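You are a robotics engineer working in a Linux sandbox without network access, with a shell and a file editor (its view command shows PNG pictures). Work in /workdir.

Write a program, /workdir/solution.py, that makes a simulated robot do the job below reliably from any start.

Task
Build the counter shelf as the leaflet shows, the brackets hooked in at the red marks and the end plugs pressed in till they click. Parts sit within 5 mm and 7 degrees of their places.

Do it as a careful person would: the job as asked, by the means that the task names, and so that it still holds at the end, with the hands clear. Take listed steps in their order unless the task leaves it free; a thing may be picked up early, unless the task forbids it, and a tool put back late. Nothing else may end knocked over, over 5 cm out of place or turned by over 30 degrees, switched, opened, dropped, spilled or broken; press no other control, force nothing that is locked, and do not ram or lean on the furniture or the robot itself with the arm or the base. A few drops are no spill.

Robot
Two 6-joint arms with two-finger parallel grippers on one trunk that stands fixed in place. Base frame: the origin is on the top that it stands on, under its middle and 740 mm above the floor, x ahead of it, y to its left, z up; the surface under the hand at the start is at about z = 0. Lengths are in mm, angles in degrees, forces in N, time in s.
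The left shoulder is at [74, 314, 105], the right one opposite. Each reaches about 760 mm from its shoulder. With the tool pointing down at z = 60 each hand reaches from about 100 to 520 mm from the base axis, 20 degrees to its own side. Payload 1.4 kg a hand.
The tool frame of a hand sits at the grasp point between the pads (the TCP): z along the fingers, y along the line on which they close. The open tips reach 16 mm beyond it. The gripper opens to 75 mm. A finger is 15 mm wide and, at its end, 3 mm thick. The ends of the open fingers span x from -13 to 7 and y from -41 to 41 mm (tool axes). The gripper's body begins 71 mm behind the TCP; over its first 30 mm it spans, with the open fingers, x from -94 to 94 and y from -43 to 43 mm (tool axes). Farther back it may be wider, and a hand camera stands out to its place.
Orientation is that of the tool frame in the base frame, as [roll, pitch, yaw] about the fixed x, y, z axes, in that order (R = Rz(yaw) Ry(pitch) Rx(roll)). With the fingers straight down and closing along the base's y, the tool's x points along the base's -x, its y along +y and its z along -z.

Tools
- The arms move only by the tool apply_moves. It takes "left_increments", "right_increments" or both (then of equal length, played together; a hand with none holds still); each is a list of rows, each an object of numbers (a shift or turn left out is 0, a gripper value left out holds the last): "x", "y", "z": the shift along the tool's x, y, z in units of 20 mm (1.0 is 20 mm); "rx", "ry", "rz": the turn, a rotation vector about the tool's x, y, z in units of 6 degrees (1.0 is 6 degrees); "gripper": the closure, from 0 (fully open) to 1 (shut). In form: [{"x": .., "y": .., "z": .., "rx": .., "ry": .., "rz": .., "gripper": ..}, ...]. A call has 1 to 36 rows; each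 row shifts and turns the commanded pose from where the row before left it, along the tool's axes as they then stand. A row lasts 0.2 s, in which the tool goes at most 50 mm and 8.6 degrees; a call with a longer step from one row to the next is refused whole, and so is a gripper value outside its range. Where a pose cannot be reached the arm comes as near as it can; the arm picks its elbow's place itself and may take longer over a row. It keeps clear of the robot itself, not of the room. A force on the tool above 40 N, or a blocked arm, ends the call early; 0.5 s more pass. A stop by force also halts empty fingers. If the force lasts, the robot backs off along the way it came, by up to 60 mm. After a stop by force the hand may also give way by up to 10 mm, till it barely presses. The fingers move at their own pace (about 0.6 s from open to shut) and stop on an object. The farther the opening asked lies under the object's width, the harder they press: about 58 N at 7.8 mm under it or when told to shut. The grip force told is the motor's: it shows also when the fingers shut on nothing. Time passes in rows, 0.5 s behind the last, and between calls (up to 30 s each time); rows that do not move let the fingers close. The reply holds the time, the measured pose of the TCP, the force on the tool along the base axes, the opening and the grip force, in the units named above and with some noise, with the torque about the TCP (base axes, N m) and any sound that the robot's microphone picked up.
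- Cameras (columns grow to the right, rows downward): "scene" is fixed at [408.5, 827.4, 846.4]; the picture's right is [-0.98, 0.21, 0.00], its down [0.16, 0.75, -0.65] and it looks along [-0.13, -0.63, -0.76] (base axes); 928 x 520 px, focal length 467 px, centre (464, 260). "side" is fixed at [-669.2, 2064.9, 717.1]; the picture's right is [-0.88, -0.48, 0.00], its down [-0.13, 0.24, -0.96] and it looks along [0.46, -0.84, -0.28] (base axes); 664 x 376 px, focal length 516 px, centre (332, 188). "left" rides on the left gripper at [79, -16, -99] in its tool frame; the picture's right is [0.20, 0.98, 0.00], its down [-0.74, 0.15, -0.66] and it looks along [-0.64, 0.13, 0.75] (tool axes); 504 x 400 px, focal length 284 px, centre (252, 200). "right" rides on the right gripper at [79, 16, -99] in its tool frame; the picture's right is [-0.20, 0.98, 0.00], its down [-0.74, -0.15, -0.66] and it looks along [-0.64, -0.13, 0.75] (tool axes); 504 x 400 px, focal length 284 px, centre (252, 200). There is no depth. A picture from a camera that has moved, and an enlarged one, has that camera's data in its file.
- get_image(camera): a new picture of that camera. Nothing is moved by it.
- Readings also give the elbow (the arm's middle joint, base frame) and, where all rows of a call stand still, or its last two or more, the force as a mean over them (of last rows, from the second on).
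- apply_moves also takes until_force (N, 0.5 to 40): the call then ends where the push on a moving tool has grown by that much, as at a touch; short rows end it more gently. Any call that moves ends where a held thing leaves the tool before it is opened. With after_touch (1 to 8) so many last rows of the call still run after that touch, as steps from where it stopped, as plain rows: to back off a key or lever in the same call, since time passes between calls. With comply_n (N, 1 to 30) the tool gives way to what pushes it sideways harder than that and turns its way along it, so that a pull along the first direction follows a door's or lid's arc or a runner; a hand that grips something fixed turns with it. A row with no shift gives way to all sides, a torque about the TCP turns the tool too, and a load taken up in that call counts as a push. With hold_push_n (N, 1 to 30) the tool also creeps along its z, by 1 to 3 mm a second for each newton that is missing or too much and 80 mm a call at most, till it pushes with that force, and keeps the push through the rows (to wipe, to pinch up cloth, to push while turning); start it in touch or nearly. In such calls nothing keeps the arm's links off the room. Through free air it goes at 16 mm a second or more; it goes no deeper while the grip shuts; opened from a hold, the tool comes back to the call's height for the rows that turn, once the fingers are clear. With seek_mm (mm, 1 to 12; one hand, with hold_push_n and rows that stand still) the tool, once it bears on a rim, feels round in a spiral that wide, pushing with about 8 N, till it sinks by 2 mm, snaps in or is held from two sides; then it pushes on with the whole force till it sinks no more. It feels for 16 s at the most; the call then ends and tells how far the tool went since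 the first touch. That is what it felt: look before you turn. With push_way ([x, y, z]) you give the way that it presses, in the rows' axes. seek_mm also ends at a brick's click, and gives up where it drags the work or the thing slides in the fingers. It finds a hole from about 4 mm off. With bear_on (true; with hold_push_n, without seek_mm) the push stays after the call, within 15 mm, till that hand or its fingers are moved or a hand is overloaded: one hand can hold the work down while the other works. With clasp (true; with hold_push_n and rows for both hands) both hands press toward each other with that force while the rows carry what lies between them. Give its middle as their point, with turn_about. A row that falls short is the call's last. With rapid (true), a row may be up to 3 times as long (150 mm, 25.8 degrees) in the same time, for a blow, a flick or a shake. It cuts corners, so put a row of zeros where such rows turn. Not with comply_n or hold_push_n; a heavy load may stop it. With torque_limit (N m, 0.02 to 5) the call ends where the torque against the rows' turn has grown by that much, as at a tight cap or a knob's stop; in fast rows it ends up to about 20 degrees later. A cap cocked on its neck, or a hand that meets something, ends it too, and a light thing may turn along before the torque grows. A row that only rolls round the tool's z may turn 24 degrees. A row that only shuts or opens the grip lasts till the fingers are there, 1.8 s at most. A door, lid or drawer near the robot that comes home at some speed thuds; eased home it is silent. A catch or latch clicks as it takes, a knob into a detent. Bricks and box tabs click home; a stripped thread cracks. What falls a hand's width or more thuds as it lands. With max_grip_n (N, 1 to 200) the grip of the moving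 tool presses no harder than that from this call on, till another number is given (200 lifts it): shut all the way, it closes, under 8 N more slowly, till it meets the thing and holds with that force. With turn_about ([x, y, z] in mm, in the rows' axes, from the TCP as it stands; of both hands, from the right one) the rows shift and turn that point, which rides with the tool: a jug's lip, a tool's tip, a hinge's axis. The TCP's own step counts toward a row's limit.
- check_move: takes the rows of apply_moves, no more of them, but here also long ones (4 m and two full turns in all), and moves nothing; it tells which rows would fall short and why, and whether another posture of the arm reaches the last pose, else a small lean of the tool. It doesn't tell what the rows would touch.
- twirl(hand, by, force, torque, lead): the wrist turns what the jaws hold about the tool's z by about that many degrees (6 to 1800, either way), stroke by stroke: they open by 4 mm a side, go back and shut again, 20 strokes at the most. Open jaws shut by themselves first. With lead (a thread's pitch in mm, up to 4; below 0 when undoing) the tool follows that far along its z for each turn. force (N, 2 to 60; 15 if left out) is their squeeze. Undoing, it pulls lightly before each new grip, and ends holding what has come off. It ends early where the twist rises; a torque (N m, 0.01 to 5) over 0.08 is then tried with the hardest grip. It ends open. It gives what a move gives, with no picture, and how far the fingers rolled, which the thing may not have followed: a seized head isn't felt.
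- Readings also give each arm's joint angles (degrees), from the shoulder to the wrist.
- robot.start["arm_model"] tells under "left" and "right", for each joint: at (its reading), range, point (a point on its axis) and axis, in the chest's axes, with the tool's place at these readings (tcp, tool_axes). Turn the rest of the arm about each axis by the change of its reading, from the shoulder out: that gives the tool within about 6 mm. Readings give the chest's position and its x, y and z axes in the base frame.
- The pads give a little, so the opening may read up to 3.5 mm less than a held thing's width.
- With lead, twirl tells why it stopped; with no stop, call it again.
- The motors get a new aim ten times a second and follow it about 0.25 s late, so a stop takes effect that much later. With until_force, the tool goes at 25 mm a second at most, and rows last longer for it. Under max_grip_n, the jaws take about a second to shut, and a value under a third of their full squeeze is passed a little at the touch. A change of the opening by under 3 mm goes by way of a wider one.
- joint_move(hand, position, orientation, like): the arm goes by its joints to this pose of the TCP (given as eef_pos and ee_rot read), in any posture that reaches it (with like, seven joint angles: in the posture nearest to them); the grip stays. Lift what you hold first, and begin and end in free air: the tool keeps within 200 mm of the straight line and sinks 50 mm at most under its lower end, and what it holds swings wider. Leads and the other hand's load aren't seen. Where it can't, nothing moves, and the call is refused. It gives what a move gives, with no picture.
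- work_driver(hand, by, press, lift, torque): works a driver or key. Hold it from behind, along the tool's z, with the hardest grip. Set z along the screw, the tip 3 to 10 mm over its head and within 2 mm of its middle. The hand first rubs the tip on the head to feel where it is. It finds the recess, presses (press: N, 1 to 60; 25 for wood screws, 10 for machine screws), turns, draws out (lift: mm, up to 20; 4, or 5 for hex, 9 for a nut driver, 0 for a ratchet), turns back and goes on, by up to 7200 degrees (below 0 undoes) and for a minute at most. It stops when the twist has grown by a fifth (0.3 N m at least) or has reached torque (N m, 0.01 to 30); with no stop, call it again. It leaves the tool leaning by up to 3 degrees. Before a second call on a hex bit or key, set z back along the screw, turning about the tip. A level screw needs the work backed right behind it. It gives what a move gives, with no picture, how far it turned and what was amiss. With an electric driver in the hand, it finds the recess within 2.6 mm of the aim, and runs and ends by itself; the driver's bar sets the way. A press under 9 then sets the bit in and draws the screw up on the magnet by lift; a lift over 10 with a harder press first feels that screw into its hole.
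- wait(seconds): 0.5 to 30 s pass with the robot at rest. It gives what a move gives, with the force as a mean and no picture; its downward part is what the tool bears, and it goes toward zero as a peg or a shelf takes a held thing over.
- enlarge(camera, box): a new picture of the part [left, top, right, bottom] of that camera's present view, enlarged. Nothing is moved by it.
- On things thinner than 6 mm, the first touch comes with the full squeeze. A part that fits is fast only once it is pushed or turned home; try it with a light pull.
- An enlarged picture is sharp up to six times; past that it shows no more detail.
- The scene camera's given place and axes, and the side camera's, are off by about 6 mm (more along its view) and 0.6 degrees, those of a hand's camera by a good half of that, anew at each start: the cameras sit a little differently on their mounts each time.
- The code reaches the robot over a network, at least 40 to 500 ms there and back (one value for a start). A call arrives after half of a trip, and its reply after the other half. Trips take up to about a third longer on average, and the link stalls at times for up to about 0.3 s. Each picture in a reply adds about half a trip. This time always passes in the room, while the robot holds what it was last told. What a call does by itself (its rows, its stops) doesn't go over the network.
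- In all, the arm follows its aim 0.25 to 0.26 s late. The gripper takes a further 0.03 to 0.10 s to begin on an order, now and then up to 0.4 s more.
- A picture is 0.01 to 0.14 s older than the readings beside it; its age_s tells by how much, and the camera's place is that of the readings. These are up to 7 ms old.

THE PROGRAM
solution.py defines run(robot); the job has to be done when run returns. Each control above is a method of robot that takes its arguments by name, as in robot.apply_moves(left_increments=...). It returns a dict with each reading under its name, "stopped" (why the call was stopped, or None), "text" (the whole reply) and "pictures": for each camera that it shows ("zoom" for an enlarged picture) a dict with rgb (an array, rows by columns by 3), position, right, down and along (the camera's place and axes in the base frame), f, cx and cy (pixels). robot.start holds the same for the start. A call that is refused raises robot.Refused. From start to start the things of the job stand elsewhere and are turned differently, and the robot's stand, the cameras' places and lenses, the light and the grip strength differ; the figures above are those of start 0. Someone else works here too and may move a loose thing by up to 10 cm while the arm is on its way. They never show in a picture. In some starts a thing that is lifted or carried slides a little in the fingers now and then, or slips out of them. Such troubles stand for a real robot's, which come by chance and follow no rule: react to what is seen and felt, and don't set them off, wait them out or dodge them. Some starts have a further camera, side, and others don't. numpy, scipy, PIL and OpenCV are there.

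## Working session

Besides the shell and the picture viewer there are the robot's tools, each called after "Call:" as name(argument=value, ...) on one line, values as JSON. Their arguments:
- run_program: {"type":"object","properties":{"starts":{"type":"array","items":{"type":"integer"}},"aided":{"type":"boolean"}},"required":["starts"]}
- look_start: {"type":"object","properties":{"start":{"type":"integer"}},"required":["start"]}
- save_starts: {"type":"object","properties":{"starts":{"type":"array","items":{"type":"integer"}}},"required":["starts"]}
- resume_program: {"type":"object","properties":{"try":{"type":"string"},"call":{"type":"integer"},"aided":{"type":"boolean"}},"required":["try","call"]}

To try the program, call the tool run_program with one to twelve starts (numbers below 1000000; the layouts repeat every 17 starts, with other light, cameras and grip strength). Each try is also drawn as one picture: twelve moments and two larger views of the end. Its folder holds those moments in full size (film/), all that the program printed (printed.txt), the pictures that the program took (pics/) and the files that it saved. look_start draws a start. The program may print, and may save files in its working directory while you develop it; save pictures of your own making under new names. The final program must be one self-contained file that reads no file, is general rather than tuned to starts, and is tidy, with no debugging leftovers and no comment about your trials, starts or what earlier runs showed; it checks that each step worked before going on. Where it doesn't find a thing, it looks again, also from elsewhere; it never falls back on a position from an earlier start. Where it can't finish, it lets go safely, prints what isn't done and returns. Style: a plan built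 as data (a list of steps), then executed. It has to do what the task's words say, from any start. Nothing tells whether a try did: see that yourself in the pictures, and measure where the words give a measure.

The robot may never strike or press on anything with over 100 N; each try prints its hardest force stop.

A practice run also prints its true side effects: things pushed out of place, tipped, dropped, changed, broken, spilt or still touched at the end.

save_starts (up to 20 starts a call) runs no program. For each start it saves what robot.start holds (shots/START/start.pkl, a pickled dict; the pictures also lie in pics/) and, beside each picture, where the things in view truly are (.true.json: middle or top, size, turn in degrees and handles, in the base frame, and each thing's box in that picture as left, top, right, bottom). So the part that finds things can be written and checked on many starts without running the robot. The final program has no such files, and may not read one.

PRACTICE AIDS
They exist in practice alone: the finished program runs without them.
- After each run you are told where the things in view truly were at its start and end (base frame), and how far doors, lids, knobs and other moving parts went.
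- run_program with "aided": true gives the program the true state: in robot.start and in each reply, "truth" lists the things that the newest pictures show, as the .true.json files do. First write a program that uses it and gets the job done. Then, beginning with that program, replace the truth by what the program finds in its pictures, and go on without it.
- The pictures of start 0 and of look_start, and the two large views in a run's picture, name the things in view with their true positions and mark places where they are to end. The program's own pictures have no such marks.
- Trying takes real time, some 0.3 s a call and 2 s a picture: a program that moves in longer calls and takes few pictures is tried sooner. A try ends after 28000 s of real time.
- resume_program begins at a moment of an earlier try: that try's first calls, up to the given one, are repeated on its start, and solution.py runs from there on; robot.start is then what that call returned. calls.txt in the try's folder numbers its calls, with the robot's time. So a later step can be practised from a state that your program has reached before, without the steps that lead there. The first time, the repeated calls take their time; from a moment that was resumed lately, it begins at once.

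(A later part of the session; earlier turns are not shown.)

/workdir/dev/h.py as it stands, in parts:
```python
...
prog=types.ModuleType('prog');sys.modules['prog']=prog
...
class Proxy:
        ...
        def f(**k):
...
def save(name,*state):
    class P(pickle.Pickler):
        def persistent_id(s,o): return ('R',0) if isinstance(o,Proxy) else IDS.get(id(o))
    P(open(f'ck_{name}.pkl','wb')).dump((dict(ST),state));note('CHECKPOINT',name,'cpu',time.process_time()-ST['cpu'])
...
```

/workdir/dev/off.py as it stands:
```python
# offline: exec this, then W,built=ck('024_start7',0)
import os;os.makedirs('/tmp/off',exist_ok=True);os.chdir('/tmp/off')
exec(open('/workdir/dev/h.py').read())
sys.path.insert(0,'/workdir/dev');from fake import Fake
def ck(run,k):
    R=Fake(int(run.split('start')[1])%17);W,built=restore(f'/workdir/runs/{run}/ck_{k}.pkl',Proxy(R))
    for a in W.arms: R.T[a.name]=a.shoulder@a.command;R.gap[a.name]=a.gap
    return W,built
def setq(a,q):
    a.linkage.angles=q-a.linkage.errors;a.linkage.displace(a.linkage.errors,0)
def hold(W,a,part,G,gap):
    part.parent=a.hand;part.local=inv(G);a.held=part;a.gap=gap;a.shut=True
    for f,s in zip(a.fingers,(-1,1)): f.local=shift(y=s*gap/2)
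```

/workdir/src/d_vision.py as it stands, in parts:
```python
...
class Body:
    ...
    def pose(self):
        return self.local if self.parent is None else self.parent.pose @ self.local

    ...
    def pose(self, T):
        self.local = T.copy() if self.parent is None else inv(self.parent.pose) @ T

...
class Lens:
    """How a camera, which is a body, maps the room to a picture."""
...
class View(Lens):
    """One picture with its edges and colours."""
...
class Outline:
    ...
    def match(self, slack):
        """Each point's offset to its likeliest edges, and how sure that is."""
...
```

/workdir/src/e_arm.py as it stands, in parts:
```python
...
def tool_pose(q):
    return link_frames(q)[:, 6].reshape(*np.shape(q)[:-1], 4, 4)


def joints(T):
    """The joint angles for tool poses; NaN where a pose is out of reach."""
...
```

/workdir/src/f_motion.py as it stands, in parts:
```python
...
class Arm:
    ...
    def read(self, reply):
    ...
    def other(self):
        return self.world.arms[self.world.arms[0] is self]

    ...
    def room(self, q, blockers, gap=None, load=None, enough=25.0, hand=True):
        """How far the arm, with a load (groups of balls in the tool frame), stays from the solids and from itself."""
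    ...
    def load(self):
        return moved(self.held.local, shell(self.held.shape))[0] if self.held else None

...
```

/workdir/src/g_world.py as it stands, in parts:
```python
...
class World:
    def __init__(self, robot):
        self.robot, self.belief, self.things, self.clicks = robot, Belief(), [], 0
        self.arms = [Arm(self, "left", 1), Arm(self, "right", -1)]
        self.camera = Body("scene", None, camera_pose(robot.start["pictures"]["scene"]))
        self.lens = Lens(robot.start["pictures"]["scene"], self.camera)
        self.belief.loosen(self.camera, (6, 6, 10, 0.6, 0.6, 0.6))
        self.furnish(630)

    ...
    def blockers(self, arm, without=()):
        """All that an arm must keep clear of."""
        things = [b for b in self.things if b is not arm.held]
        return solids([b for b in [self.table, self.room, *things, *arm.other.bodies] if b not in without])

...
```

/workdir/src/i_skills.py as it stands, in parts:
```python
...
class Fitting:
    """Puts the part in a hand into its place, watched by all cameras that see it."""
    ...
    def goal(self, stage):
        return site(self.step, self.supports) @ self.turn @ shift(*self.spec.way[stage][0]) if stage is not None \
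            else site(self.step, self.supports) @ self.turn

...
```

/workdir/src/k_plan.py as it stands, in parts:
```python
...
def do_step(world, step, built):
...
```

```bash
cd /workdir; grep -v "  mv\|  pic" runs/024_start20/log.txt | sed -n '/===== left plug 0/,$p' | sed 's/^ *[0-9]* //' | cut -c1-110 | grep -v "pre \[\| at \[" | awk 'NR<34 || /press|FAILED|=====|leg/' | head -80
```

```text
c777 ===== left plug 0
c777 [245.9 387.5 19.7] 12.53 ['left']
c777 [276.5 -335.8 19.7] 12.62 ['right', 'left']
c777 leg right [-1.0 0.0 17.9] [0.2 0.0 -1.0] [-1.0 0.0 -0.2] 19.80 0.68
c788 gap 19.10 19.80
c790 lift [-4.3 -0.1 3.0 0.1 0.8 0.2]
c791 slid [-2.3 0.1 0.6 0.1 0.9 -0.1]
c791 leg left [0.0 1.6 18.9] [0.0 -0.8 -0.6] [0.0 0.6 -0.8] 25.80 0.47
c795 slid [-0.5 0.1 0.5 0.1 -0.2 -0.0]
c799 down [0.7 2.0 -1.7 0.3 -0.3 -0.1]
c802 back [-0.6 -4.0 -1.6 -0.8 0.3 0.2]
c821 gap 24.60 25.80
c823 lift [0.9 1.8 -0.3 0.4 0.1 0.2]
c824 slid [0.0 1.1 -0.8 0.3 -0.1 -0.0]
c827 slid [-0.0 -0.2 0.2 0.1 -0.1 0.0]
c830 first [2.5 0.1 16.0] doubt [0.2 0.5 0.2]
c835 miss [0.4 0.6 1.1] doubt [0.2 0.4 0.2]
c840 stage 1 [0.1 0.4 2.2] [-1.5 1.2 -1.4]
c842 press 5 [-0.7 0.6 2.6] [0.0 -0.2 0.2 -0.2 0.5 0.1]
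c844 press 9 [0.3 -0.8 9.4] [0.0 -1.0 0.8 -0.5 0.4 0.1]
c846 press 13 [0.0 0.3 12.1] [1.4 -1.1 1.8 -0.8 -0.0 0.3]
c848 press 17 [-0.1 0.2 16.4] [1.0 -1.5 3.6 -1.2 -0.3 0.3]
c850 press 21 [-0.5 -0.6 18.6] [0.4 -1.5 8.4 -2.0 -0.9 0.1]
c852 press 25 [0.7 -1.0 25.8] [1.4 -0.6 8.8 -2.1 -1.0 0.5]
c854 press 29 [1.0 0.4 28.8] [1.4 -0.6 9.3 -2.2 -1.1 0.4]
c856 press 33 [0.7 0.9 30.2] [0.0 -0.9 10.0 -2.2 -1.2 0.3]
c872 miss [0.3 1.6 15.1] doubt [0.3 0.7 0.3]
c879 miss [1.5 2.3 2.8] doubt [0.2 0.2 0.2]
c881 miss [0.5 1.7 4.5] doubt [0.4 0.7 0.5]
c888 miss [1.6 0.8 3.2] doubt [0.2 0.2 0.1]
c890 miss [1.9 0.8 1.6] doubt [0.4 0.7 0.5]
c897 miss [0.5 1.9 5.7] doubt [0.2 0.2 0.1]
c899 miss [0.3 0.4 5.2] doubt [0.4 0.7 0.5]
c908 press 5 [1.7 -0.6 6.1] [0.3 -0.5 0.1 -0.3 1.2 0.1]
c910 press 9 [-0.4 0.4 8.9] [0.5 0.1 0.6 -0.5 1.1 0.2]
c912 press 13 [0.7 0.1 11.9] [1.5 0.0 1.4 -0.8 0.8 0.4]
c914 press 17 [1.1 0.8 16.8] [1.4 -2.4 2.8 -1.1 0.4 0.1]
c916 press 21 [0.0 0.1 20.4] [1.0 -1.3 6.4 -1.7 0.0 0.2]
c918 press 25 [-1.4 0.3 20.6] [0.3 -0.7 8.1 -1.8 -0.2 0.2]
c920 press 29 [-1.8 1.0 24.4] [-1.5 0.3 8.8 -1.9 0.1 0.3]
c922 press 33 [-1.8 1.4 29.9] [-3.5 1.1 9.3 -2.0 0.2 0.5]
c931 FAILED Failed("out of the left arm's reach") ['do_step', 'run', 'line_up', 'hover', 'glide', 'line']
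c933 ===== left plug 1
c933 leg left [-0.0 -0.3 26.2] [0.0 -0.7 -0.7] [0.0 0.7 -0.7] 25.10 1.00
c933 leg left [0.0 4.6 18.9] [0.0 -0.8 -0.6] [0.0 0.6 -0.8] 25.80 0.49
c989 press 5 [1.1 0.1 6.0] [0.2 -0.0 0.1 -0.3 0.6 0.2]
c991 press 9 [1.4 0.2 10.1] [1.2 1.0 0.4 -0.5 0.5 0.4]
c993 press 13 [0.1 0.8 12.0] [2.4 1.1 1.7 -0.8 0.2 0.6]
c995 press 17 [0.3 0.0 17.3] [2.6 -0.9 4.4 -1.4 -0.2 0.4]
c997 press 21 [0.9 0.3 19.5] [1.3 -0.3 8.0 -2.0 -0.8 0.4]
c999 press 25 [-0.5 0.2 24.4] [1.2 -0.8 8.6 -2.2 -0.9 0.3]
c1001 press 29 [0.2 -0.8 27.9] [1.1 -1.2 9.4 -2.4 -1.0 0.3]
c1003 press 33 [-1.0 -1.0 32.9] [0.1 -1.5 10.0 -2.4 -1.0 0.2]
c1021 press 5 [2.5 0.2 3.6] [-0.3 -1.2 0.5 -0.8 0.9 0.4]
c1023 press 9 [0.3 0.6 7.1] [-0.0 -0.4 1.5 -1.0 0.8 0.5]
c1025 press 13 [0.0 0.9 10.1] [0.5 -1.0 2.4 -1.4 0.6 0.5]
c1027 press 17 [-0.5 0.7 16.0] [0.7 -2.0 4.9 -1.9 0.4 0.4]
c1029 press 21 [-0.2 -0.6 19.0] [-0.3 -2.1 7.5 -2.4 0.0 0.3]
c1031 press 25 [0.5 -0.5 22.5] [-0.7 -1.0 9.5 -2.6 -0.3 0.4]
c1033 press 29 [-0.9 0.4 26.4] [-2.8 -0.5 9.9 -2.7 0.0 0.3]
c1035 press 33 [-2.2 -0.1 32.6] [-3.5 0.1 10.7 -2.8 0.1 0.4]
c1051 FAILED Failed("out of the left arm's reach") ['do_step', 'run', 'push_in', 'glide', 'line']
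c1053 ===== left plug 2
c1053 leg left [0.6 -2.3 20.0] [0.0 -0.6 -0.8] [-0.0 0.8 -0.6] 25.10 1.00
c1053 leg left [0.0 1.6 18.9] [0.0 -0.8 -0.6] [0.0 0.6 -0.8] 25.80 0.47
c1121 press 5 [0.5 0.4 4.8] [0.5 0.1 0.3 0.0 -0.1 0.0]
c1123 press 9 [0.2 -0.9 10.6] [0.2 -0.7 0.8 -0.2 -0.2 0.0]
c1125 press 13 [0.6 -0.5 15.1] [0.7 -1.6 1.9 -0.5 -0.4 0.0]
c1127 press 17 [-0.8 0.1 17.3] [0.5 -0.9 5.2 -1.0 -1.1 0.1]
c1129 press 21 [0.2 0.0 20.3] [0.1 -1.5 8.6 -1.6 -1.6 0.1]
c1131 press 25 [0.9 -0.1 24.6] [0.3 -1.8 9.1 -1.8 -1.7 0.1]
c1133 press 29 [0.8 -0.3 28.3] [0.7 -1.7 9.6 -2.0 -1.8 0.1]
c1135 press 33 [-1.1 -0.7 32.9] [0.7 -1.3 10.2 -2.1 -1.8 0.2]
c1210 FAILED Failed("the left plug doesn't go in") ['do_step', 'run']
c1212 ===== left plug 3
c1212 leg left [0.2 1.6 20.5] [-0.0 -0.8 -0.6] [-0.0 0.6 -0.8] 25.30 1.00
c1232 press 5 [1.3 -0.5 5.3] [0.9 0.4 0.1 -0.3 -1.4 -0.1]
c1234 press 9 [-0.1 1.4 7.3] [1.4 0.7 0.8 -0.5 -1.5 0.1]
c1236 press 13 [0.1 -0.3 11.6] [1.5 -1.8 2.0 -0.9 -1.8 -0.1]
c1238 press 17 [0.1 0.3 16.8] [1.6 -2.0 3.4 -1.3 -2.1 -0.2]
```

```bash
cd /workdir; grep -h -o -i "[^|]*\(sound\|click\|thud\|heard\|microph\)[^|]*" runs/024_start*/text.txt | sort | uniq -c | head; grep -v "  mv" runs/024_start20/log.txt | sed -n '/c836/,/c872/p' | grep "pic" | cut -c1-120|head; grep "^8[3-9][0-9] " runs/024_start20/truth.txt | python3 -c "
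import sys,json
for l in sys.stdin:
    n,j=l.split(' ',1);print(n,[t[1:] for t in json.loads(j) if 'plug' in t[0] and t[1][2]>200])" | head -24 | paste - - 
```

```text
     20  heard: pop
     21  heard: snap
830 [[[372.0, 122.0, 331.0], 90.0, 1]]	831 [[[372.0, 122.0, 331.0], 90.0, 1]]
832 [[[372.0, 124.0, 316.0], 90.0, 1]]	833 [[[372.0, 124.0, 316.0], 90.0, 1]]
834 [[[372.0, 124.0, 316.0], 90.0, 1]]	835 [[[372.0, 124.0, 316.0], 90.0, 1]]
836 [[[372.0, 124.0, 316.0], 90.0, 1]]	837 [[[373.0, 124.0, 300.0], 90.0, 1]]
838 [[[373.0, 124.0, 300.0], 90.0, 1]]	839 [[[373.0, 124.0, 300.0], 90.0, 1]]
840 [[[373.0, 124.0, 300.0], 90.0, 1]]	841 [[[373.0, 124.0, 300.0], 90.0, 1]]
842 [[[373.0, 124.0, 300.0], 90.0, 1]]	843 [[[373.0, 124.0, 300.0], 90.0, 1]]
844 [[[373.0, 124.0, 300.0], 90.0, 1]]	845 [[[373.0, 124.0, 300.0], 90.0, 1]]
846 [[[373.0, 124.0, 300.0], 90.0, 1]]	847 [[[373.0, 124.0, 300.0], 90.0, 1]]
848 [[[373.0, 124.0, 300.0], 90.0, 1]]	849 [[[373.0, 124.0, 300.0], 90.0, 1]]
850 [[[373.0, 124.0, 300.0], 90.0, 1]]	851 [[[373.0, 124.0, 300.0], 90.0, 1]]
852 [[[373.0, 124.0, 300.0], 90.0, 1]]	853 [[[373.0, 124.0, 300.0], 90.0, 1]]
```

```bash
cd /workdir; for s in 20 31 19 18 30 26; do echo -n "$s: "; grep -o "^[0-9]* \|heard: [^|]*" runs/024_start$s/text.txt | grep -B1 heard | grep -v "^--" | tr -d '\n' | sed 's/heard: //g'; echo; done; grep -v "  mv\|  pic" runs/024_start31/log.txt | sed -n '/===== left plug 0/,$p' | sed 's/^ *[0-9]* //' | cut -c1-90 | grep "stage\|press"| head -22; grep "^8[3-9][0-9] " runs/024_start20/truth.txt | python3 -c "
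import sys,json
for l in sys.stdin:
    n,j=l.split(' ',1);print(n,[t[1:] for t in json.loads(j) if 'plug' in t[0] and t[1][2]>200])" | sed -n '26,40p'| paste - - - 
```

```text
20: 837 snap874 pop901 snap926 pop982 snap1007 pop1021 snap1039 pop1114 snap1153 pop1227 snap1264 pop1289 snap1311 pop
31: 1026 snap1072 snap1074 snap1078 pop1084 pop1107 snap1111 pop1141 snap1230 snap1240 snap1244 pop1310 snap1312 pop1318 snap1322 pop1348 pop1405 pop1518 snap1520 pop1694 snap1696 pop1712 snap1714 pop1726 snap1728 pop1808 snap1810 pop
19: 
18: 
30: 
26: 
c1018 stage 1 [0.3 0.9 2.3] [-0.6 0.3 0.8]
c1020 press 5 [0.4 -0.1 2.8] [0.8 -0.6 1.0 -0.1 -1.0 0.1]
c1022 press 9 [0.5 0.3 7.9] [0.8 -0.6 1.8 -0.1 -1.1 0.2]
c1024 press 13 [0.6 0.0 11.7] [2.1 -1.2 3.6 -0.5 -1.6 0.4]
c1026 press 17 [0.8 -0.4 15.5] [2.4 -1.9 5.3 -0.8 -1.8 0.4]
c1028 press 21 [-0.4 -0.6 17.7] [1.6 -0.6 10.8 -1.5 -2.6 0.6]
c1030 press 25 [0.9 -0.2 23.4] [2.1 -0.1 11.8 -1.6 -2.7 0.7]
c1032 press 29 [0.9 0.8 26.1] [1.8 -0.7 12.7 -1.7 -2.9 0.8]
c1034 press 33 [0.2 -0.3 28.4] [2.1 -1.0 13.5 -1.9 -3.1 0.7]
c1066 stage 1 [0.4 0.7 2.1] [0.8 -1.0 0.1]
c1068 press 5 [1.6 -1.3 3.7] [0.5 -1.0 -0.3 -0.3 -3.0 0.3]
c1070 press 9 [1.2 -0.1 5.6] [0.9 -0.8 0.6 -0.4 -3.1 0.3]
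c1072 press 13 [-0.1 -1.4 8.6] [1.0 -0.3 1.7 -0.5 -3.2 0.3]
c1074 press 17 [-0.3 1.3 13.4] [1.6 0.2 3.5 -0.6 -3.6 0.6]
c1076 press 21 [-0.3 -0.1 17.5] [1.3 -0.6 7.6 -1.1 -4.2 0.4]
c1078 press 25 [0.8 -0.5 20.4] [1.0 0.5 10.3 -1.3 -4.7 0.6]
c1080 press 29 [0.5 -0.6 22.9] [1.2 1.3 11.4 -1.2 -4.9 0.7]
c1082 press 33 [-0.9 0.9 25.6] [1.1 1.9 12.2 -1.1 -5.0 0.6]
c1105 stage 1 [0.4 0.6 2.0] [-0.2 0.0 1.4]
c1107 press 5 [2.1 -0.3 4.9] [1.0 -0.9 0.6 -0.0 0.3 0.0]
c1109 press 9 [0.9 -0.9 9.4] [1.2 -0.7 1.7 -0.2 0.2 0.2]
c1111 press 13 [-0.1 0.0 12.1] [0.8 -1.1 2.9 -0.3 0.1 0.3]
855 [[[373.0, 124.0, 300.0], 90.0, 1]]	856 [[[374.0, 124.0, 300.0], 90.0, 1]]	857 [[[374.0, 124.0, 300.0], 90.0, 1]]
858 [[[374.0, 124.0, 300.0], 90.0, 1]]	859 [[[374.0, 124.0, 300.0], 90.0, 1]]	860 [[[374.0, 124.0, 300.0], 90.0, 1]]
861 [[[374.0, 124.0, 300.0], 90.0, 1]]	862 [[[374.0, 124.0, 300.0], 90.0, 1]]	863 [[[374.0, 124.0, 300.0], 90.0, 1]]
864 [[[374.0, 124.0, 300.0], 90.0, 1]]	865 [[[374.0, 124.0, 300.0], 90.0, 1]]	866 [[[374.0, 124.0, 300.0], 90.0, 1]]
867 [[[374.0, 120.0, 302.0], 90.0, 1]]	868 [[[374.0, 120.0, 302.0], 90.0, 1]]	869 [[[374.0, 120.0, 302.0], 90.0, 1]]
```

```bash
cd /workdir; grep "^1[01][0-9][0-9] " runs/024_start31/truth.txt | python3 -c "
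import sys,json
last=None
for l in sys.stdin:
    n,j=l.split(' ',1);v=[(t[0][-4:],*t[1],t[2],t[3]) for t in json.loads(j) if ('plug' in t[0] or 'upri' in t[0]) and t[1][2]>150 and t[1][1]>50]
    if v!=last and 1010<int(n)<1150: print(n,*v)
    last=v" | tr -d "'" | sed 's/\.0//g'; grep -v "  pic" runs/024_start31/log.txt | sed -n '/c1034 press/,/c1066 stage/p' | cut -c1-100 | head -12;  grep -h -o "heard.*" runs/024_start*/text.txt | cut -c1-60 | sort | uniq -c
```

```text
1013 (ight, 379, 124, 158, -90, 1) (plug, 377, 124, 314, -91, 1)
1015 (ight, 379, 124, 158, -90, 1) (plug, 376, 123, 301, -91, 1)
1020 (ight, 379, 124, 158, -90, 1) (plug, 376, 124, 301, -91, 1)
1026 (ight, 379, 124, 158, -90, 1) (plug, 377, 124, 301, -91, 1)
1034 (ight, 379, 124, 158, -90, 1) (plug, 377, 125, 301, -90, 1)
1036 (ight, 379, 125, 158, -90, 1) (plug, 377, 125, 301, -91, 1)
1038 (ight, 379, 124, 158, -90, 1) (plug, 377, 126, 301, -91, 1)
1045 (ight, 379, 124, 158, -90, 1) (plug, 378, 125, 316, -90, 1)
1052 (ight, 379, 124, 158, -90, 1) (plug, 375, 125, 313, -90, 0)
1059 (ight, 379, 124, 158, -90, 1) (plug, 376, 125, 316, -90, 1)
1061 (ight, 379, 124, 158, -90, 1) (plug, 376, 125, 305, -90, 1)
1066 (ight, 379, 124, 158, -90, 1) (plug, 376, 125, 304, -90, 1)
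1068 (ight, 379, 124, 158, -90, 1) (plug, 376, 125, 301, -90, 2)
1070 (ight, 379, 124, 158, -90, 1) (plug, 377, 125, 301, -90, 2)
1072 (ight, 379, 124, 158, -90, 1) (plug, 377, 125, 301, -90, 1)
1074 (ight, 379, 124, 158, -90, 1) (plug, 377, 124, 301, -90, 1)
1081 (ight, 379, 124, 158, -90, 1) (plug, 377, 123, 301, -90, 1)
1082 (ight, 379, 123, 158, -90, 1) (plug, 377, 123, 301, -90, 1)
1083 (ight, 379, 123, 158, -90, 1) (plug, 378, 123, 301, -90, 1)
1084 (ight, 380, 124, 158, -90, 0) (plug, 378, 124, 301, -90, 1)
1085 (ight, 380, 124, 158, -90, 0) (plug, 379, 124, 301, -90, 1)
1086 (ight, 379, 124, 158, -90, 1) (plug, 377, 125, 313, -90, 2)
1093 (ight, 379, 124, 158, -90, 1) (plug, 377, 125, 318, -90, 2)
1095 (ight, 379, 124, 158, -90, 1) (plug, 376, 125, 318, -90, 2)
1100 (ight, 379, 124, 158, -90, 1) (plug, 376, 124, 301, -90, 1)
1105 (ight, 379, 124, 158, -90, 1) (plug, 376, 125, 301, -90, 1)
1110 (ight, 379, 124, 158, -90, 1) (plug, 377, 125, 301, -90, 1)
1111 (ight, 379, 125, 158, -90, 1) (plug, 377, 125, 301, -90, 1)
1113 (ight, 379, 124, 158, -90, 1) (plug, 377, 125, 301, -90, 1)
1123 (ight, 379, 125, 158, -90, 1) (plug, 378, 126, 301, -90, 2)
1125 (ight, 379, 124, 158, -90, 1) (plug, 377, 125, 315, -90, 1)
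1132 (ight, 379, 124, 158, -90, 1) (plug, 376, 125, 301, -90, 1)
1141 (ight, 379, 125, 158, -90, 1) (plug, 376, 125, 301, -90, 1)
1143 (ight, 379, 125, 158, -90, 1) (plug, 377, 126, 301, -90, 1)
1144 (ight, 379, 125, 158, -90, 1) (plug, 377, 125, 301, -90, 1)
 1518 c1034 press 33 [0.2 -0.3 28.4] [2.1 -1.0 13.5 -1.9 -3.1 0.7]
 1520 c1036     mv l 7 lag [0.2 -0.0 0.6 -0.2 0.3 0.7] F [0.5 -1.3 3.5]
 1526 c1038     mv r 22 lag [-0.0 -0.9 -0.2 0.7 0.6 1.2] F [1.0 -0.4 0.8]
 1533 c1045     mv l 16 lag [1.0 -0.2 1.1 -0.0 -1.2 0.6] F [1.5 -0.1 -0.2]
 1533 c1050 miss [0.4 1.4 1.4] doubt [0.2 0.2 0.2]
 1539 c1052     mv l 12 lag [1.0 -0.4 1.5 0.1 -1.2 0.7] F [0.0 -0.9 0.9]
 1539 c1057 miss [0.4 1.5 6.5] doubt [0.3 0.5 0.3]
 1546 c1059     mv l 14 lag [1.0 -0.4 2.0 -0.0 -1.3 0.8] F [-0.7 -0.3 -0.3]
 1546 c1059 miss [1.1 0.7 3.5] doubt [0.5 0.8 0.6]
 1550 c1061     mv l 17 lag [1.1 -0.5 0.9 -1.0 -0.8 0.7] F [0.8 -1.0 0.1]
 1550 c1066 stage 1 [0.4 0.7 2.1] [0.8 -1.0 0.1]
     20 heard: pop
     21 heard: snap
```

```bash
cd /workdir; grep "  pic" runs/024_start31/log.txt | grep "c101[5-8] \|c110[0-5] " | cut -c1-100;  grep "  pic" runs/024_start20/log.txt | grep "c83[7-9] \|c840 " | cut -c1-100; grep -B12 "c1018 stage" runs/024_start31/log.txt | grep -v "  pic" | cut -c1-100; grep "leg" runs/024_start31/log.txt | tail -9 | cut -c1-100; cat dev/mont.py | head -13
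```

```text
 1502 c1016   pic442 left 0.2s *upr0.5 boa0.9 *plu0.8
 1502 c1017   pic443 left 0.0s upr0.6 boa1.0 plu0.8
 1502 c1018   pic444 scene 0.1s upr0.8 bra0.8 boa0.9 rai1.0 plu0.9 lef0.8
 1588 c1101   pic475 right 0.2s *upr0.8 bra0.6 boa0.8 rai0.8 *plu0.8 lef0.7
 1588 c1102   pic476 right 0.0s upr0.9 boa0.9 plu1.0
 1588 c1103   pic477 left 0.1s *upr0.5 boa0.9 *plu0.7
 1588 c1104   pic478 left 0.0s upr0.6 boa1.0 plu0.8
 1588 c1105   pic479 scene 0.1s upr0.8 boa0.9 plu0.8 lef0.6
 1220 c838   pic312 left 0.1s *upr0.5 boa0.9 *plu0.9
 1220 c839   pic313 left 0.0s upr0.8 plu0.9
 1220 c840   pic314 scene 0.1s upr0.5 upr0.9 boa0.7 rai1.0 plu0.5
 1486 c1006 miss [1.9 0.0 2.1] doubt [0.4 0.6 0.5]
 1490 c1008     mv l 18 lag [1.2 -0.6 1.6 0.2 -1.3 0.7] F [0.5 -0.8 0.7]
 1490 c1011 miss [1.7 1.2 0.1] doubt [0.2 0.3 0.2]
 1497 c1013     mv l 18 lag [1.2 -0.5 1.7 -0.0 -1.4 0.7] F [-1.0 -0.1 -0.8]
 1497 c1013 miss [0.8 0.4 1.1] doubt [0.4 0.6 0.5]
 1502 c1015     mv l 18 lag [1.1 -0.7 0.8 -1.2 -1.0 0.5] F [-0.6 0.3 0.8]
 1502 c1018 stage 1 [0.3 0.9 2.3] [-0.6 0.3 0.8]
 1033 c699 leg left [0.0 -91.6 -10.9] [0.0 0.9 -0.3] [0.0 0.3 0.9] 13.60 0.92
 1200 c810 leg right [-79.6 -27.9 4.6] [0.8 0.6 0.0] [-0.6 0.8 0.0] 9.20 0.62
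 1223 c823 leg left [74.0 -39.9 4.6] [0.2 1.0 0.0] [1.0 -0.2 0.0] 9.20 0.65
 1267 c848 leg left [79.0 -36.8 4.7] [0.1 1.0 -0.0] [1.0 -0.1 0.0] 9.20 1.00
 1320 c884 leg right [-44.6 0.0 15.9] [0.8 0.0 -0.6] [-0.6 0.0 -0.8] 12 0.91
 1422 c962 leg left [0.0 -1.6 18.9] [0.0 0.8 -0.6] [0.0 -0.6 -0.8] 25.80 0.47
 1684 c1196 leg left [-0.1 -1.4 15.6] [0.0 0.8 -0.7] [0.0 -0.7 -0.8] 25.40 1.00
 1866 c1362 leg left [0.0 -0.8 15.6] [-0.0 0.7 -0.7] [0.0 -0.7 -0.7] 25.40 1.00
 2126 c1600 leg left [0.1 -0.9 14.9] [-0.0 0.7 -0.7] [-0.0 -0.7 -0.7] 25.40 1.00
import sys
from PIL import Image, ImageDraw
def mont(out,files,cols=3,rot=0,scale=1.0):
    ims=[Image.open(f).convert('RGB').rotate(rot,expand=True) for f in files]
    ims=[i.resize((int(i.width*scale),int(i.height*scale)),Image.LANCZOS) for i in ims]
    w=max(i.width for i in ims);h=max(i.height for i in ims)
    M=Image.new('RGB',(w*min(cols,len(ims)),h*((len(ims)+cols-1)//cols)))
    for k,(i,f) in enumerate(zip(ims,files)):
        ImageDraw.Draw(i).text((2,2),f.split('/')[-1],fill=(255,255,0))
        M.paste(i,((k%cols)*w,(k//cols)*h))
    M.save(out)
if __name__=='__main__':
    mont('/workdir/v/m.png',sys.argv[4:],int(sys.argv[1]),int(sys.argv[2]),float(sys.argv[3]))
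```

```bash
cd /workdir; python3 dev/mont.py 3 0 0.8 runs/024_start31/o/443r.jpg runs/024_start31/o/476r.jpg runs/024_start20/o/313r.jpg
```

```text
(no output)
```

View /workdir/v/m.png

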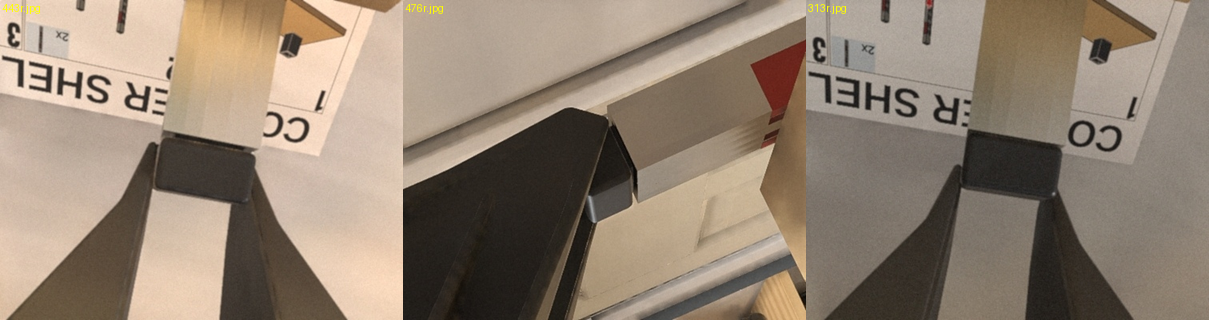

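```bash
cd /workdir; grep -v "  mv" runs/024_start19/log.txt | sed -n '/===== upper board 0/,/FAILED/p' | sed 's/^ *[0-9]* //; s/ [0-9.]*s / /; s/ \(pli\|lef\|rig\|rai\|upr\|plu\)[0-9.]*//g' | cut -c1-100 | sed -n '/first/,$p' | head -32 | paste - - | expand -t 75; echo; grep -v "  mv" runs/024_start31/log.txt | sed -n '/===== lower rail 0/,/===== upper left/p' | sed 's/^ *[0-9]* //' | grep "leg\|stage\|first\|miss \|final" | cut -c1-75 | head -24 | paste - - | expand -t 75
```

```text
c591 first [2.9 12.3 15.1] doubt [1.6 4.2 3.9]                             c594   pic196ht *boa0.8 *bra0.8 MISS bracket
c595   pic197ht boa1.0 MISS bracket                                        c596   pic198t *boa0.9 boa0.8 *bra0.7 MISS bracket
c597   pic199 scene bra0.9 boa0.9 bra0.8 boa1.0                            c598   pic200 scene boa1.0
c601   pic201ht bra0.4 *boa0.9 boa0.6 *bra0.9 *bra0.7                      c602   pic202ht boa0.9 bra0.8
c603   pic203t bra0.8 *boa0.9 boa0.8 MISS bracket MISS bracket             c604   pic204 scene bra0.9 boa0.9 boa1.0
c605   pic205 scene boa1.0 bra0.9                                          c605 miss [10.0 7.1 6.9] doubt [3.5 3.4 5.7]
c608   pic206ht bra0.6 *boa0.9 *bra0.7 boa0.7 *bra0.7                      c609   pic207ht boa0.9 boa1.0
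c610   pic208t *boa0.9 boa0.8 MISS bracket MISS bracket                    c611   pic209 scene bra1.0 boa0.9 boa1.0
c612   pic210 scene boa1.0 bra0.9                                          c612 miss [3.4 4.2 2.0] doubt [3.5 3.3 5.6]
c614 miss [0.8 2.6 1.6] doubt [3.6 3.5 5.7]                                c617   pic211ht bra0.5 *bra0.8 boa0.8 *boa0.9 *bra0.7
c618   pic212ht boa1.0 boa1.0                                              c619   pic213t *boa0.8 boa0.9 *bra0.7 MISS bracket
c620   pic214 scene bra1.0 boa0.9 boa1.0 bra0.9                            c621   pic215 scene boa1.0
c621 stage 1 [5.3 4.2 5.2] [0.1 1.0 -1.8]                                  c624   pic216ht bra0.6 *bra0.6 boa0.6 *boa0.9 *bra0.9
c625   pic217ht boa0.9 boa1.0                                              c626   pic218t *boa0.8 boa0.9 MISS bracket MISS bracket
c627   pic219 scene bra1.0 boa0.9 bra0.9 boa1.0                            c628   pic220 scene boa1.0 boa1.0 bra0.9
c628 stage 2 [2.3 1.5 12.0] [-1.4 -0.1 5.6]                                c635   pic221ht bra0.7 boa0.6 *boa0.9 *bra0.8 MISS bracket

c413 leg left [-2.1 0.0 20.6] [0.3 0.0 -0.9] [-0.9 0.0 -0.3] 12 0.78       c435 first [1.1 9.4 13.7] doubt [4.6 0.8 1.9]
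c450 miss [0.8 3.3 0.8] doubt [0.2 0.2 0.2]                                c457 miss [1.1 0.3 0.3] doubt [0.2 0.2 0.2]
c464 stage 1 [1.2 0.1 8.4] [-0.2 -0.5 7.0]                                 c474 miss [2.1 0.3 0.6] doubt [0.2 0.2 0.3]
c482 miss [0.1 0.9 1.6] doubt [0.2 0.2 0.3]                                c489 stage 1 [0.2 1.5 8.8] [0.3 -1.1 6.3]
c499 miss [0.5 1.7 1.0] doubt [0.2 0.2 0.3]                                c507 miss [0.5 1.4 1.5] doubt [0.2 0.2 0.3]
c514 stage 1 [1.0 0.7 8.7] [-0.1 -0.8 5.3]                                 c524 miss [0.7 0.2 1.5] doubt [0.2 0.2 0.3]
c531 stage 1 [1.2 0.7 9.3] [-0.6 -0.1 6.8]                                 c541 miss [1.0 1.6 1.2] doubt [0.3 0.2 0.3]
c549 miss [1.4 0.1 0.7] doubt [0.2 0.2 0.3]                                c556 stage 1 [1.7 2.6 9.7] [-0.7 -0.2 5.3]
c560 leg left [-1.1 0.8 19.6] [0.4 -0.0 -0.9] [-0.9 -0.0 -0.4] 11.30 1.00  c566 first [0.8 1.5 17.8] doubt [3.2 0.6 1.6]
c582 miss [2.6 1.0 1.8] doubt [0.3 0.2 0.3]                                c590 miss [1.4 0.3 1.0] doubt [0.3 0.2 0.3]
c598 stage 1 [1.6 0.1 9.3] [1.0 -2.3 8.4]                                  c608 miss [2.1 1.5 4.1] doubt [0.3 0.2 0.3]
c616 miss [1.1 0.4 0.3] doubt [0.3 0.2 0.3]                                c623 stage 1 [0.5 2.1 0.5] [0.9 -1.6 3.3]
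```

```bash
cd /workdir; python3 - <<'E'
import re,glob
for s in (18,19,20,26,30,31):
    out=[];t0=0
    txt=open(f'runs/024_start{s}/log.txt').read()
    for blk in re.split(r'(?=^.*===== )',txt,flags=re.M)[1:]:
        h=re.match(r' *(\d+) c\d+ ===== (.*) (\d)',blk);ts=re.findall(r'^ *(\d+) c',blk,flags=re.M)
        legs=''.join(m[0] for m in re.findall(r' leg (\w+)',blk));tries=len(re.findall('stage 1',blk));fin=re.findall(r'final \[(.*?)\]',blk)
        out.append(f"{''.join(w[:2] for w in h[2].split())}:{legs} {int(ts[-1])-int(h[1])}s x{tries} m{len(re.findall(' miss ',blk))} {max(map(float,fin[0].split())) if fin else 'X'}")
    print(s,' | '.join(out))
E
grep -h "plinth \[\|carry to" runs/024_start{18,19,20,26,30,31}/log.txt | cut -c1-75 | paste - - | expand -t 80
```

```text
18 leup:r 67s x1 m2 0.3 | riup:l 65s x1 m1 0.4 | lolebr:l 60s x1 m2 0.6 | loribr:r 62s x1 m2 0.9 | lobo:r 77s x1 m2 1.9 | lora:r 87s x1 m4 0.7 | uplebr:rl 29s x0 m0 X | uplebr:rl 35s x0 m0 X | uplebr:lr 0s x0 m0 X | uplebr:lr 0s x0 m0 X
19 leup:r 88s x2 m2 1.0 | riup:l 86s x1 m3 0.2 | lolebr:l 76s x1 m3 0.8 | loribr:l 76s x1 m2 0.9 | lobo:r 86s x1 m2 1.4 | lora:r 92s x1 m3 0.9 | uplebr:rl 35s x0 m0 X | uplebr:rl 96s x1 m2 0.9 | upribr:lr 124s x1 m1 0.8 | upbo:l 334s x5 m27 X | upbo:lr 393s x5 m35 X | upbo:rlr 304s x3 m21 X | upbo:rl 9s x0 m0 X
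20 leup:l 95s x1 m3 0.6 | riup:r 61s x1 m1 1.0 | lolebr:l 65s x1 m3 0.8 | loribr:r 81s x1 m6 0.9 | lobo:l 152s x3 m4 2.0 | lora:l 74s x1 m2 0.7 | uplebr:l 101s x2 m5 0.7 | upribr:rl 120s x1 m4 0.7 | upbo:r 20s x0 m0 X | upbo:r 56s x1 m2 1.1 | upra:rl 104s x1 m2 1.0 | lepl:rl 201s x2 m9 X | lepl:ll 137s x3 m3 X | lepl:ll 180s x5 m10 X | lepl:l 147s x3 m10 X
26 leup:r 67s x1 m1 0.6 | riup:l 91s x1 m1 0.1 | lolebr:l 60s x1 m2 0.6 | loribr:r 53s x1 m2 1.3 | lobo:lr 72s x0 m0 X | lobo:r 115s x5 m6 X | lobo:r 101s x5 m5 X | lobo:r 109s x5 m5 X
30 leup:l 93s x1 m2 1.0 | riup:rl 154s x1 m1 0.3 | lolebr:l 115s x2 m5 0.8 | loribr:l 97s x1 m3 1.1 | lobo:lr 44s x0 m0 X | lobo:lr 128s x1 m1 2.0 | lora:l 89s x1 m4 0.9 | uplebr:rl 46s x0 m0 X | uplebr:rl 10s x0 m0 X | uplebr:rl 9s x0 m0 X | uplebr:rlr 103s x0 m0 X
31 leup:l 96s x1 m2 0.7 | riup:r 79s x1 m2 0.4 | lolebr:l 109s x2 m3 1.0 | loribr:r 106s x2 m7 0.7 | lobo:l 26s x0 m0 X | lobo:l 72s x1 m3 8.7 | lora:l 168s x5 m9 X | lora:l 90s x2 m4 3.0 | uplebr:l 74s x1 m1 0.5 | upribr:rl 188s x2 m11 0.9 | upbo:rl 67s x0 m0 X | upbo:l 53s x1 m1 3.5 | upra:r 102s x1 m2 1.0 | lepl:l 262s x5 m15 X | lepl:l 182s x5 m13 X | lepl:l 260s x5 m18 X | lepl:l 228s x5 m13 X
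   87 c63 plinth [220.5 68.3 0.0 94.6] goal [314.0 24.0 0.0 -90.0]                 87 c63 carry to [182.0 108.0] 165.00 z 30.00 (120.0, [0.0, 0.0, -1.0], 3
  170 c108 plinth [198.1 92.6 0.0 161.8] goal [314.0 24.0 0.0 -90.0]              170 c108 carry to [206.0 144.0] 180.00 z 30.00 (119.0, [0.2, 0.0, -1.0], 
  241 c148 plinth [208.8 128.3 0.0 179.4] goal [314.0 24.0 0.0 -90.0]             241 c148 carry to [314.0 24.0] -90.00 z 30.00 (-120.0, [0.0, 0.5, -0.9], 
  324 c190 plinth [314.2 27.7 0.0 -88.6] goal [314.0 24.0 0.0 -90.0]              102 c63 plinth [240.9 70.6 0.0 -69.9] goal [314.0 24.0 0.0 -90.0]
  102 c63 carry to [314.0 24.0] -90.00 z 30.00 (-120.0, [0.0, 0.2, -1.0], 3       188 c106 plinth [320.7 27.7 0.0 -90.4] goal [314.0 24.0 0.0 -90.0]
  108 c64 plinth [302.4 21.8 0.0 -92.7] goal [314.0 0.0 0.0 -90.0]                108 c64 carry to [314.0 0.0] -90.00 z 30.00 (-120.0, [0.0, 0.2, -1.0], 37
  183 c106 plinth [320.5 4.7 0.0 -90.4] goal [314.0 0.0 0.0 -90.0]                 85 c61 plinth [294.4 150.9 0.0 -91.2] goal [314.0 84.0 0.0 -90.0]
   85 c61 carry to [314.0 84.0] -90.00 z 30.00 (-120.0, [0.0, 0.2, -1.0], 3       154 c101 plinth [318.8 83.9 0.0 -90.2] goal [314.0 84.0 0.0 -90.0]
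  110 c63 plinth [231.4 -38.6 0.0 112.5] goal [314.0 0.0 0.0 -90.0]               110 c63 carry to [176.0 108.0] 165.00 z 30.00 (120.0, [0.0, 0.0, -1.0], 3
  207 c108 plinth [172.4 96.0 0.0 164.5] goal [314.0 0.0 0.0 -90.0]               207 c108 carry to [230.0 0.0] 180.00 z 30.00 (119.0, [0.2, 0.0, -1.0], 30
  108 c63 plinth [219.9 31.1 0.0 -73.5] goal [314.0 0.0 0.0 -90.0]                108 c63 carry to [314.0 0.0] -90.00 z 30.00 (-120.0, [0.0, 0.2, -1.0], 37
  192 c104 plinth [325.9 4.1 0.0 -90.0] goal [314.0 0.0 0.0 -90.0]              
```

```bash
cd /workdir; cat > dev/tr.py <<'E'
import sys,json
# tr.py run from to minz kinds...
r,a,b,z=sys.argv[1:5];last=None
for l in open(f'/workdir/runs/{r}/truth.txt'):
    n,j=l.split(' ',1)
    if int(a)<=int(n)<=int(b):
        v=[f"{t[0].split()[-1][:3]}({t[1][0]:.0f},{t[1][1]:.0f},{t[1][2]:.0f} {t[2]:.0f} t{t[3]})" for t in json.loads(j) if t[1] and any(k in t[0] for k in sys.argv[5:]) and t[1][2]>float(z)]
        if v!=last and v: print(n,*v)
        last=v
E
python3 dev/tr.py 024_start31 385 470 90 board rail | tail -12;python3 dev/tr.py 024_start31 484 492 90 board rail; python3 dev/tr.py 024_start31 620 632 90 board rail; grep -v "  mv" runs/024_start31/log.txt | sed -n '/===== lower board 1/,/===== lower rail 0/p' | sed 's/^ *[0-9]* //; s/ [0-9.]*s / /; s/ \(lef\|rig\|rai\|plu\)[0-9][0-9.]*//g' | tail -22 | head -19| cut -c1-100; grep "c46[0-4] " runs/024_start31/log.txt | grep pic | cut -c1-100
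```

```text
432 boa(319,2,120 -90 t2) rai(277,10,161 -90 t1)
434 boa(319,2,120 -90 t2) rai(276,10,161 -90 t1)
435 boa(319,2,120 -90 t2) rai(276,10,160 -90 t1)
437 boa(319,2,120 -90 t2) rai(276,11,160 -90 t1)
439 boa(319,2,120 -90 t2) rai(276,11,159 -90 t1)
443 boa(319,2,120 -90 t2) rai(275,11,159 -90 t1)
445 boa(319,2,120 -90 t2) rai(282,10,146 -91 t1)
452 boa(319,2,120 -90 t2) rai(284,10,146 -91 t1)
459 boa(319,3,119 -90 t2) rai(284,10,140 -91 t1)
462 boa(319,3,119 -90 t2) rai(284,10,141 -91 t1)
466 boa(319,3,120 -90 t2) rai(284,11,148 -91 t1)
468 boa(319,3,120 -90 t2) rai(285,11,146 -91 t1)
484 boa(319,3,119 -90 t2) rai(283,10,141 -91 t2)
491 boa(319,3,120 -90 t2) rai(285,9,148 -91 t2)
620 boa(319,6,119 -90 t2) rai(282,7,133 -90 t4)
624 boa(319,6,120 -90 t2) rai(281,7,132 -90 t2)
c384   pic133 left pli0.8 upr0.7 upr0.7 *bra0.7 *boa0.9 MISS bracket
c385   pic134 left pli0.7 upr0.7 bra0.8 boa0.9 MISS bracket
c388   pic135 left pli0.7 upr0.7 upr0.8 *bra0.6 *boa0.8 MISS bracket
c389   pic136 left pli0.8 upr0.9 bra0.7 boa0.9 MISS bracket
c389 miss [2.0 2.6 5.1] doubt [1.6 3.2 1.6]
c392   pic137 left pli0.8 upr0.6 upr0.7 *bra0.7 *boa0.9 MISS bracket
c393   pic138 left pli0.8 upr0.8 bra0.8 boa0.9 MISS bracket
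c393 miss [3.3 1.6 5.1] doubt [1.5 3.2 1.6]
c395 miss [2.2 0.8 1.2] doubt [1.7 3.6 1.6]
c398   pic139 left pli0.8 upr0.6 upr0.8 *bra0.7 *boa0.9 MISS bracket
c399   pic140 left pli0.9 upr0.9 bra0.7 boa0.9 MISS bracket
c399 stage 1 [2.7 2.4 2.7] [-0.8 -0.1 -1.5]
c402   pic141 left pli0.8 upr0.6 upr0.7 *bra0.9 *boa0.9 MISS bracket
c403   pic142 left pli0.8 upr0.8 bra0.8 boa0.9 MISS bracket
c403 stage 2 [0.6 2.8 0.6] [-0.3 0.1 -0.9]
c406 back [-0.4 -0.7 5.0 -0.4 -0.1 0.3]
c407   pic143 left pli0.7 upr0.6 upr0.7 *bra0.8 *boa0.2 *bra0.6
c408   pic144 left pli0.6 boa0.9
c409   pic145 left pli0.7 boa0.5 upr0.8 bra0.8
  745 c460   pic168 right 0.3s pli0.8 upr0.6 bra0.7 *boa0.5 upr0.9 bra0.5 lef0.7 *rai0.9
  745 c461   pic169 right 0.1s upr0.9 boa0.7 rai0.8
  745 c462   pic170 right 0.1s boa0.5 rai0.8 upr1.0 bra0.8
  745 c463   pic171 left 0.3s *boa0.8 *rai1.0 bra0.5 bra0.7 rig0.7
  745 c464   pic172 scene 0.1s pli0.7 boa0.6 rai0.9 upr0.6 bra0.6
 1550 c1062   pic460 right 0.2s *upr0.8 bra0.6 boa0.8 rai0.8 *plu0.6 lef0.7
 1550 c1063   pic461 right 0.1s upr0.9 boa0.9 plu0.7
 1550 c1064   pic462 left 0.1s *upr0.4 boa1.0 *plu0.8
 1550 c1065   pic463 left 0.0s upr0.5 boa1.0 plu0.9
 1550 c1066   pic464 scene 0.3s upr0.7 boa0.9 plu0.8 lef0.6
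```

```bash
cd /workdir; python3 dev/tr.py 024_start19 586 660 215 board bracket | tail -14;  grep -A14 "===== upper board 0" runs/024_start19/log.txt | grep "leg" | cut -c1-100; grep "  mv l" runs/024_start19/log.txt | sed -n '/c600 /,/c657 /p' | head -7; python3 dev/tr.py 024_start26 337 372 90 board bracket | tail -5; python3 dev/mont.py 3 0 0.8 runs/024_start19/o/{216,217,218}.jpg
```

```text
607 boa(307,27,263 -90 t3) bra(313,-92,226 -91 t2) bra(315,149,226 -91 t2)
608 boa(307,26,263 -90 t3) bra(313,-92,226 -91 t2) bra(315,149,226 -91 t2)
614 boa(306,24,261 -90 t2) bra(313,-92,226 -91 t2) bra(315,149,226 -91 t2)
616 boa(311,24,262 -90 t3) bra(313,-92,226 -91 t2) bra(315,149,226 -91 t2)
623 boa(313,29,248 -91 t2) bra(313,-92,226 -90 t2) bra(315,150,225 -91 t2)
625 boa(313,29,248 -91 t2) bra(313,-92,226 -90 t2) bra(315,149,225 -91 t2)
630 boa(312,29,258 -91 t5) bra(313,-92,226 -91 t2) bra(315,149,226 -91 t2)
632 boa(308,28,257 -92 t4) bra(313,-92,226 -91 t2) bra(315,149,226 -90 t2)
634 boa(307,28,259 -92 t5) bra(313,-92,226 -91 t2) bra(315,149,226 -91 t2)
641 boa(307,28,257 -92 t3) bra(313,-92,226 -91 t2) bra(315,149,226 -91 t2)
648 boa(308,27,258 -92 t5) bra(313,-92,226 -90 t2) bra(315,149,226 -91 t2)
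650 boa(314,28,256 -92 t5) bra(313,-92,226 -91 t2) bra(317,149,226 -91 t1)
657 boa(309,32,261 -94 t6) bra(313,-92,226 -91 t2) bra(317,152,226 -92 t1)
659 boa(309,32,261 -94 t6) bra(313,-92,226 -91 t2) bra(318,151,226 -92 t1)
  947 c567 leg left [25.0 -30.0 4.6] [0.0 1.0 0.0] [1.0 -0.0 0.0] 9.20 0.83
 1006 c600     mv l 17 lag [0.5 0.8 0.4 1.8 -0.0 -0.5] F [0.4 -0.5 -2.8]
 1015 c607     mv l 15 lag [0.7 0.8 0.2 1.7 -0.1 -0.0] F [0.0 0.3 -2.0]
 1022 c614     mv l 13 lag [0.8 0.9 0.3 2.2 -0.2 -0.4] F [0.6 -0.3 -1.5]
 1026 c616     mv l 15 lag [0.6 0.6 0.4 1.8 -0.1 -0.6] F [0.1 1.0 -1.8]
 1036 c623     mv l 22 lag [0.4 -0.3 -0.8 0.0 -0.1 2.2] F [-1.4 -0.1 5.6]
 1043 c630     mv l 12 lag [0.5 0.6 0.8 1.0 0.1 0.4] F [-1.6 0.4 -1.4]
 1046 c632     mv l 10 lag [0.7 0.8 0.7 2.2 -0.6 -0.5] F [0.3 0.3 -1.5]
360 bra(314,204,98 -90 t2) boa(304,95,136 -92 t2) bra(313,-35,98 -90 t2)
363 bra(314,204,98 -90 t2) boa(304,96,136 -92 t2) bra(313,-35,98 -90 t2)
366 bra(314,204,98 -90 t1) boa(310,98,138 -92 t2) bra(313,-35,98 -90 t2)
369 bra(314,204,98 -90 t2) boa(310,99,126 -92 t2) bra(313,-35,98 -90 t2)
372 bra(315,204,98 -90 t1) boa(311,101,133 -92 t1) bra(313,-35,98 -90 t2)
```

View /workdir/v/m.png

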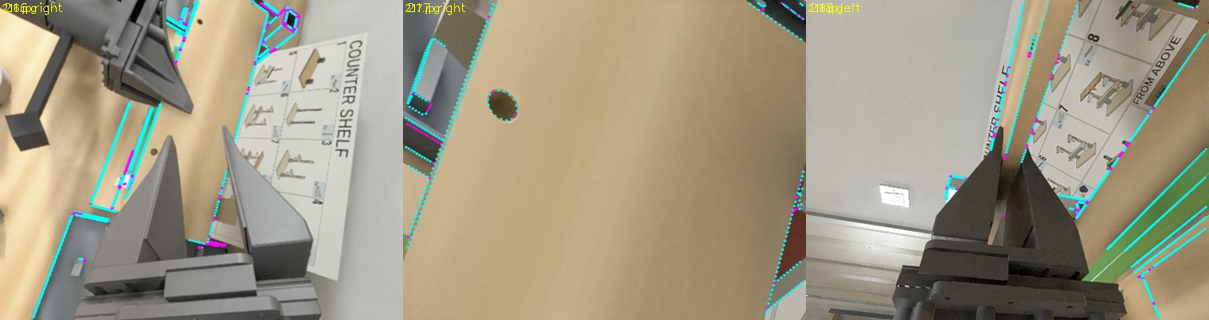

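```bash
cd /workdir; export OMP_NUM_THREADS=1; cat >> dev/off.py <<'E'
def blind(W):
    P=prog;R=W.robot.r
    P.World.digest=lambda s,e,v,wanted=(),**k:list(wanted);P.Fitting.miss=lambda s,k:np.zeros(3)
    def so(arm,part,grasp,f=P.shut_on): R.w=float(grasp.width);f(arm,part,grasp)
    P.shut_on=so;P.View.__init__=lambda s,p,c:(P.Lens.__init__(s,p,c),setattr(s,'rgb',np.zeros((2,2,3))))[0]
def quiet(on=False): prog.note=(lambda *a:print(*map(fmt,a))) if on else (lambda *a:None)
E
cat > /tmp/t.py <<'E'
exec(open('/workdir/dev/off.py').read())
r0=Arm.route
def route(self,goal,*a,**k):
    t=time.process_time()
    try: return r0(self,goal,*a,**k)
    except Failed:
        B=self.world.blockers(self);print('FAIL',self.name,self.q.round(),goal.round(),'ends',self.room([self.q,goal],B,load=self.load()),'nanJ',joints(tool_pose(np.array([self.q,goal])-self.linkage.errors))[:,1],'hand',self.hand.pose[:3,3].round(),(self.base.pose@tool_pose(goal))[:3,3].round(),'other',self.other.q.round(),self.other.hand.pose[:3,3].round())
        pickle.dump((self.name,self.q,goal),open('/tmp/f.pkl','wb'));save('fail',self.world);raise
    finally:
        if time.process_time()-t>1: print('route',round(time.process_time()-t,1))
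Arm.route=route
for run,k in (('024_start18',6),('024_start19',6),('024_start18',6),('024_start19',6)):
    W,built=ck(run,k);blind(W);quiet()
    try: do_step(W,PLAN[k],built);print('ok')
    except Failed as e: print(e,[f.name for f in traceback.extract_tb(e.__traceback__)][3:])
E
python3 /tmp/t.py; grep -h "REACH" runs/024_start30/log.txt | cut -c1-330; grep -A3 "carry to .230" runs/024_start30/log.txt | cut -c1-200 | head -1
```

```text
FAIL left [ 30. -36.  89.  59.  -1.  -1.] [-21. -11.  92.   4. -73. -24.] ends [25.   8.6] nanJ [-36.09 -11.54] hand [258. 415. 387.] [283.  35. 433.] other [ 37. -25. 138. -56.  33.  41.] [263.  -5. 385.]
route 1.9
no free way for the left arm ['take', 'hand_over', 'reach_for', 'approach', 'go', 'route', 'route']
ok
ok
ok
  219 c115 REACH check_move ["left hand would fall short: row 7, 8, 9, 10, 12, 14, 16, 18, 20 (row 7: the arm would meet the robot's body; short by 17.0 mm and 5.0 degrees; no clear posture reaches the last pose from here; it does"]
  664 c393 REACH apply_moves ["left hand out of reach, approached as far as the arm can: row 10 (row 10: the arm would meet the robot's body; short by 3.0 mm and 1.0 degrees)"]
  207 c108 carry to [230.0 0.0] 180.00 z 30.00 (119.0, [0.2, 0.0, -1.0], 30.7) (-120.0, [0.0, -0.5, -0.9], 37.0)
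```

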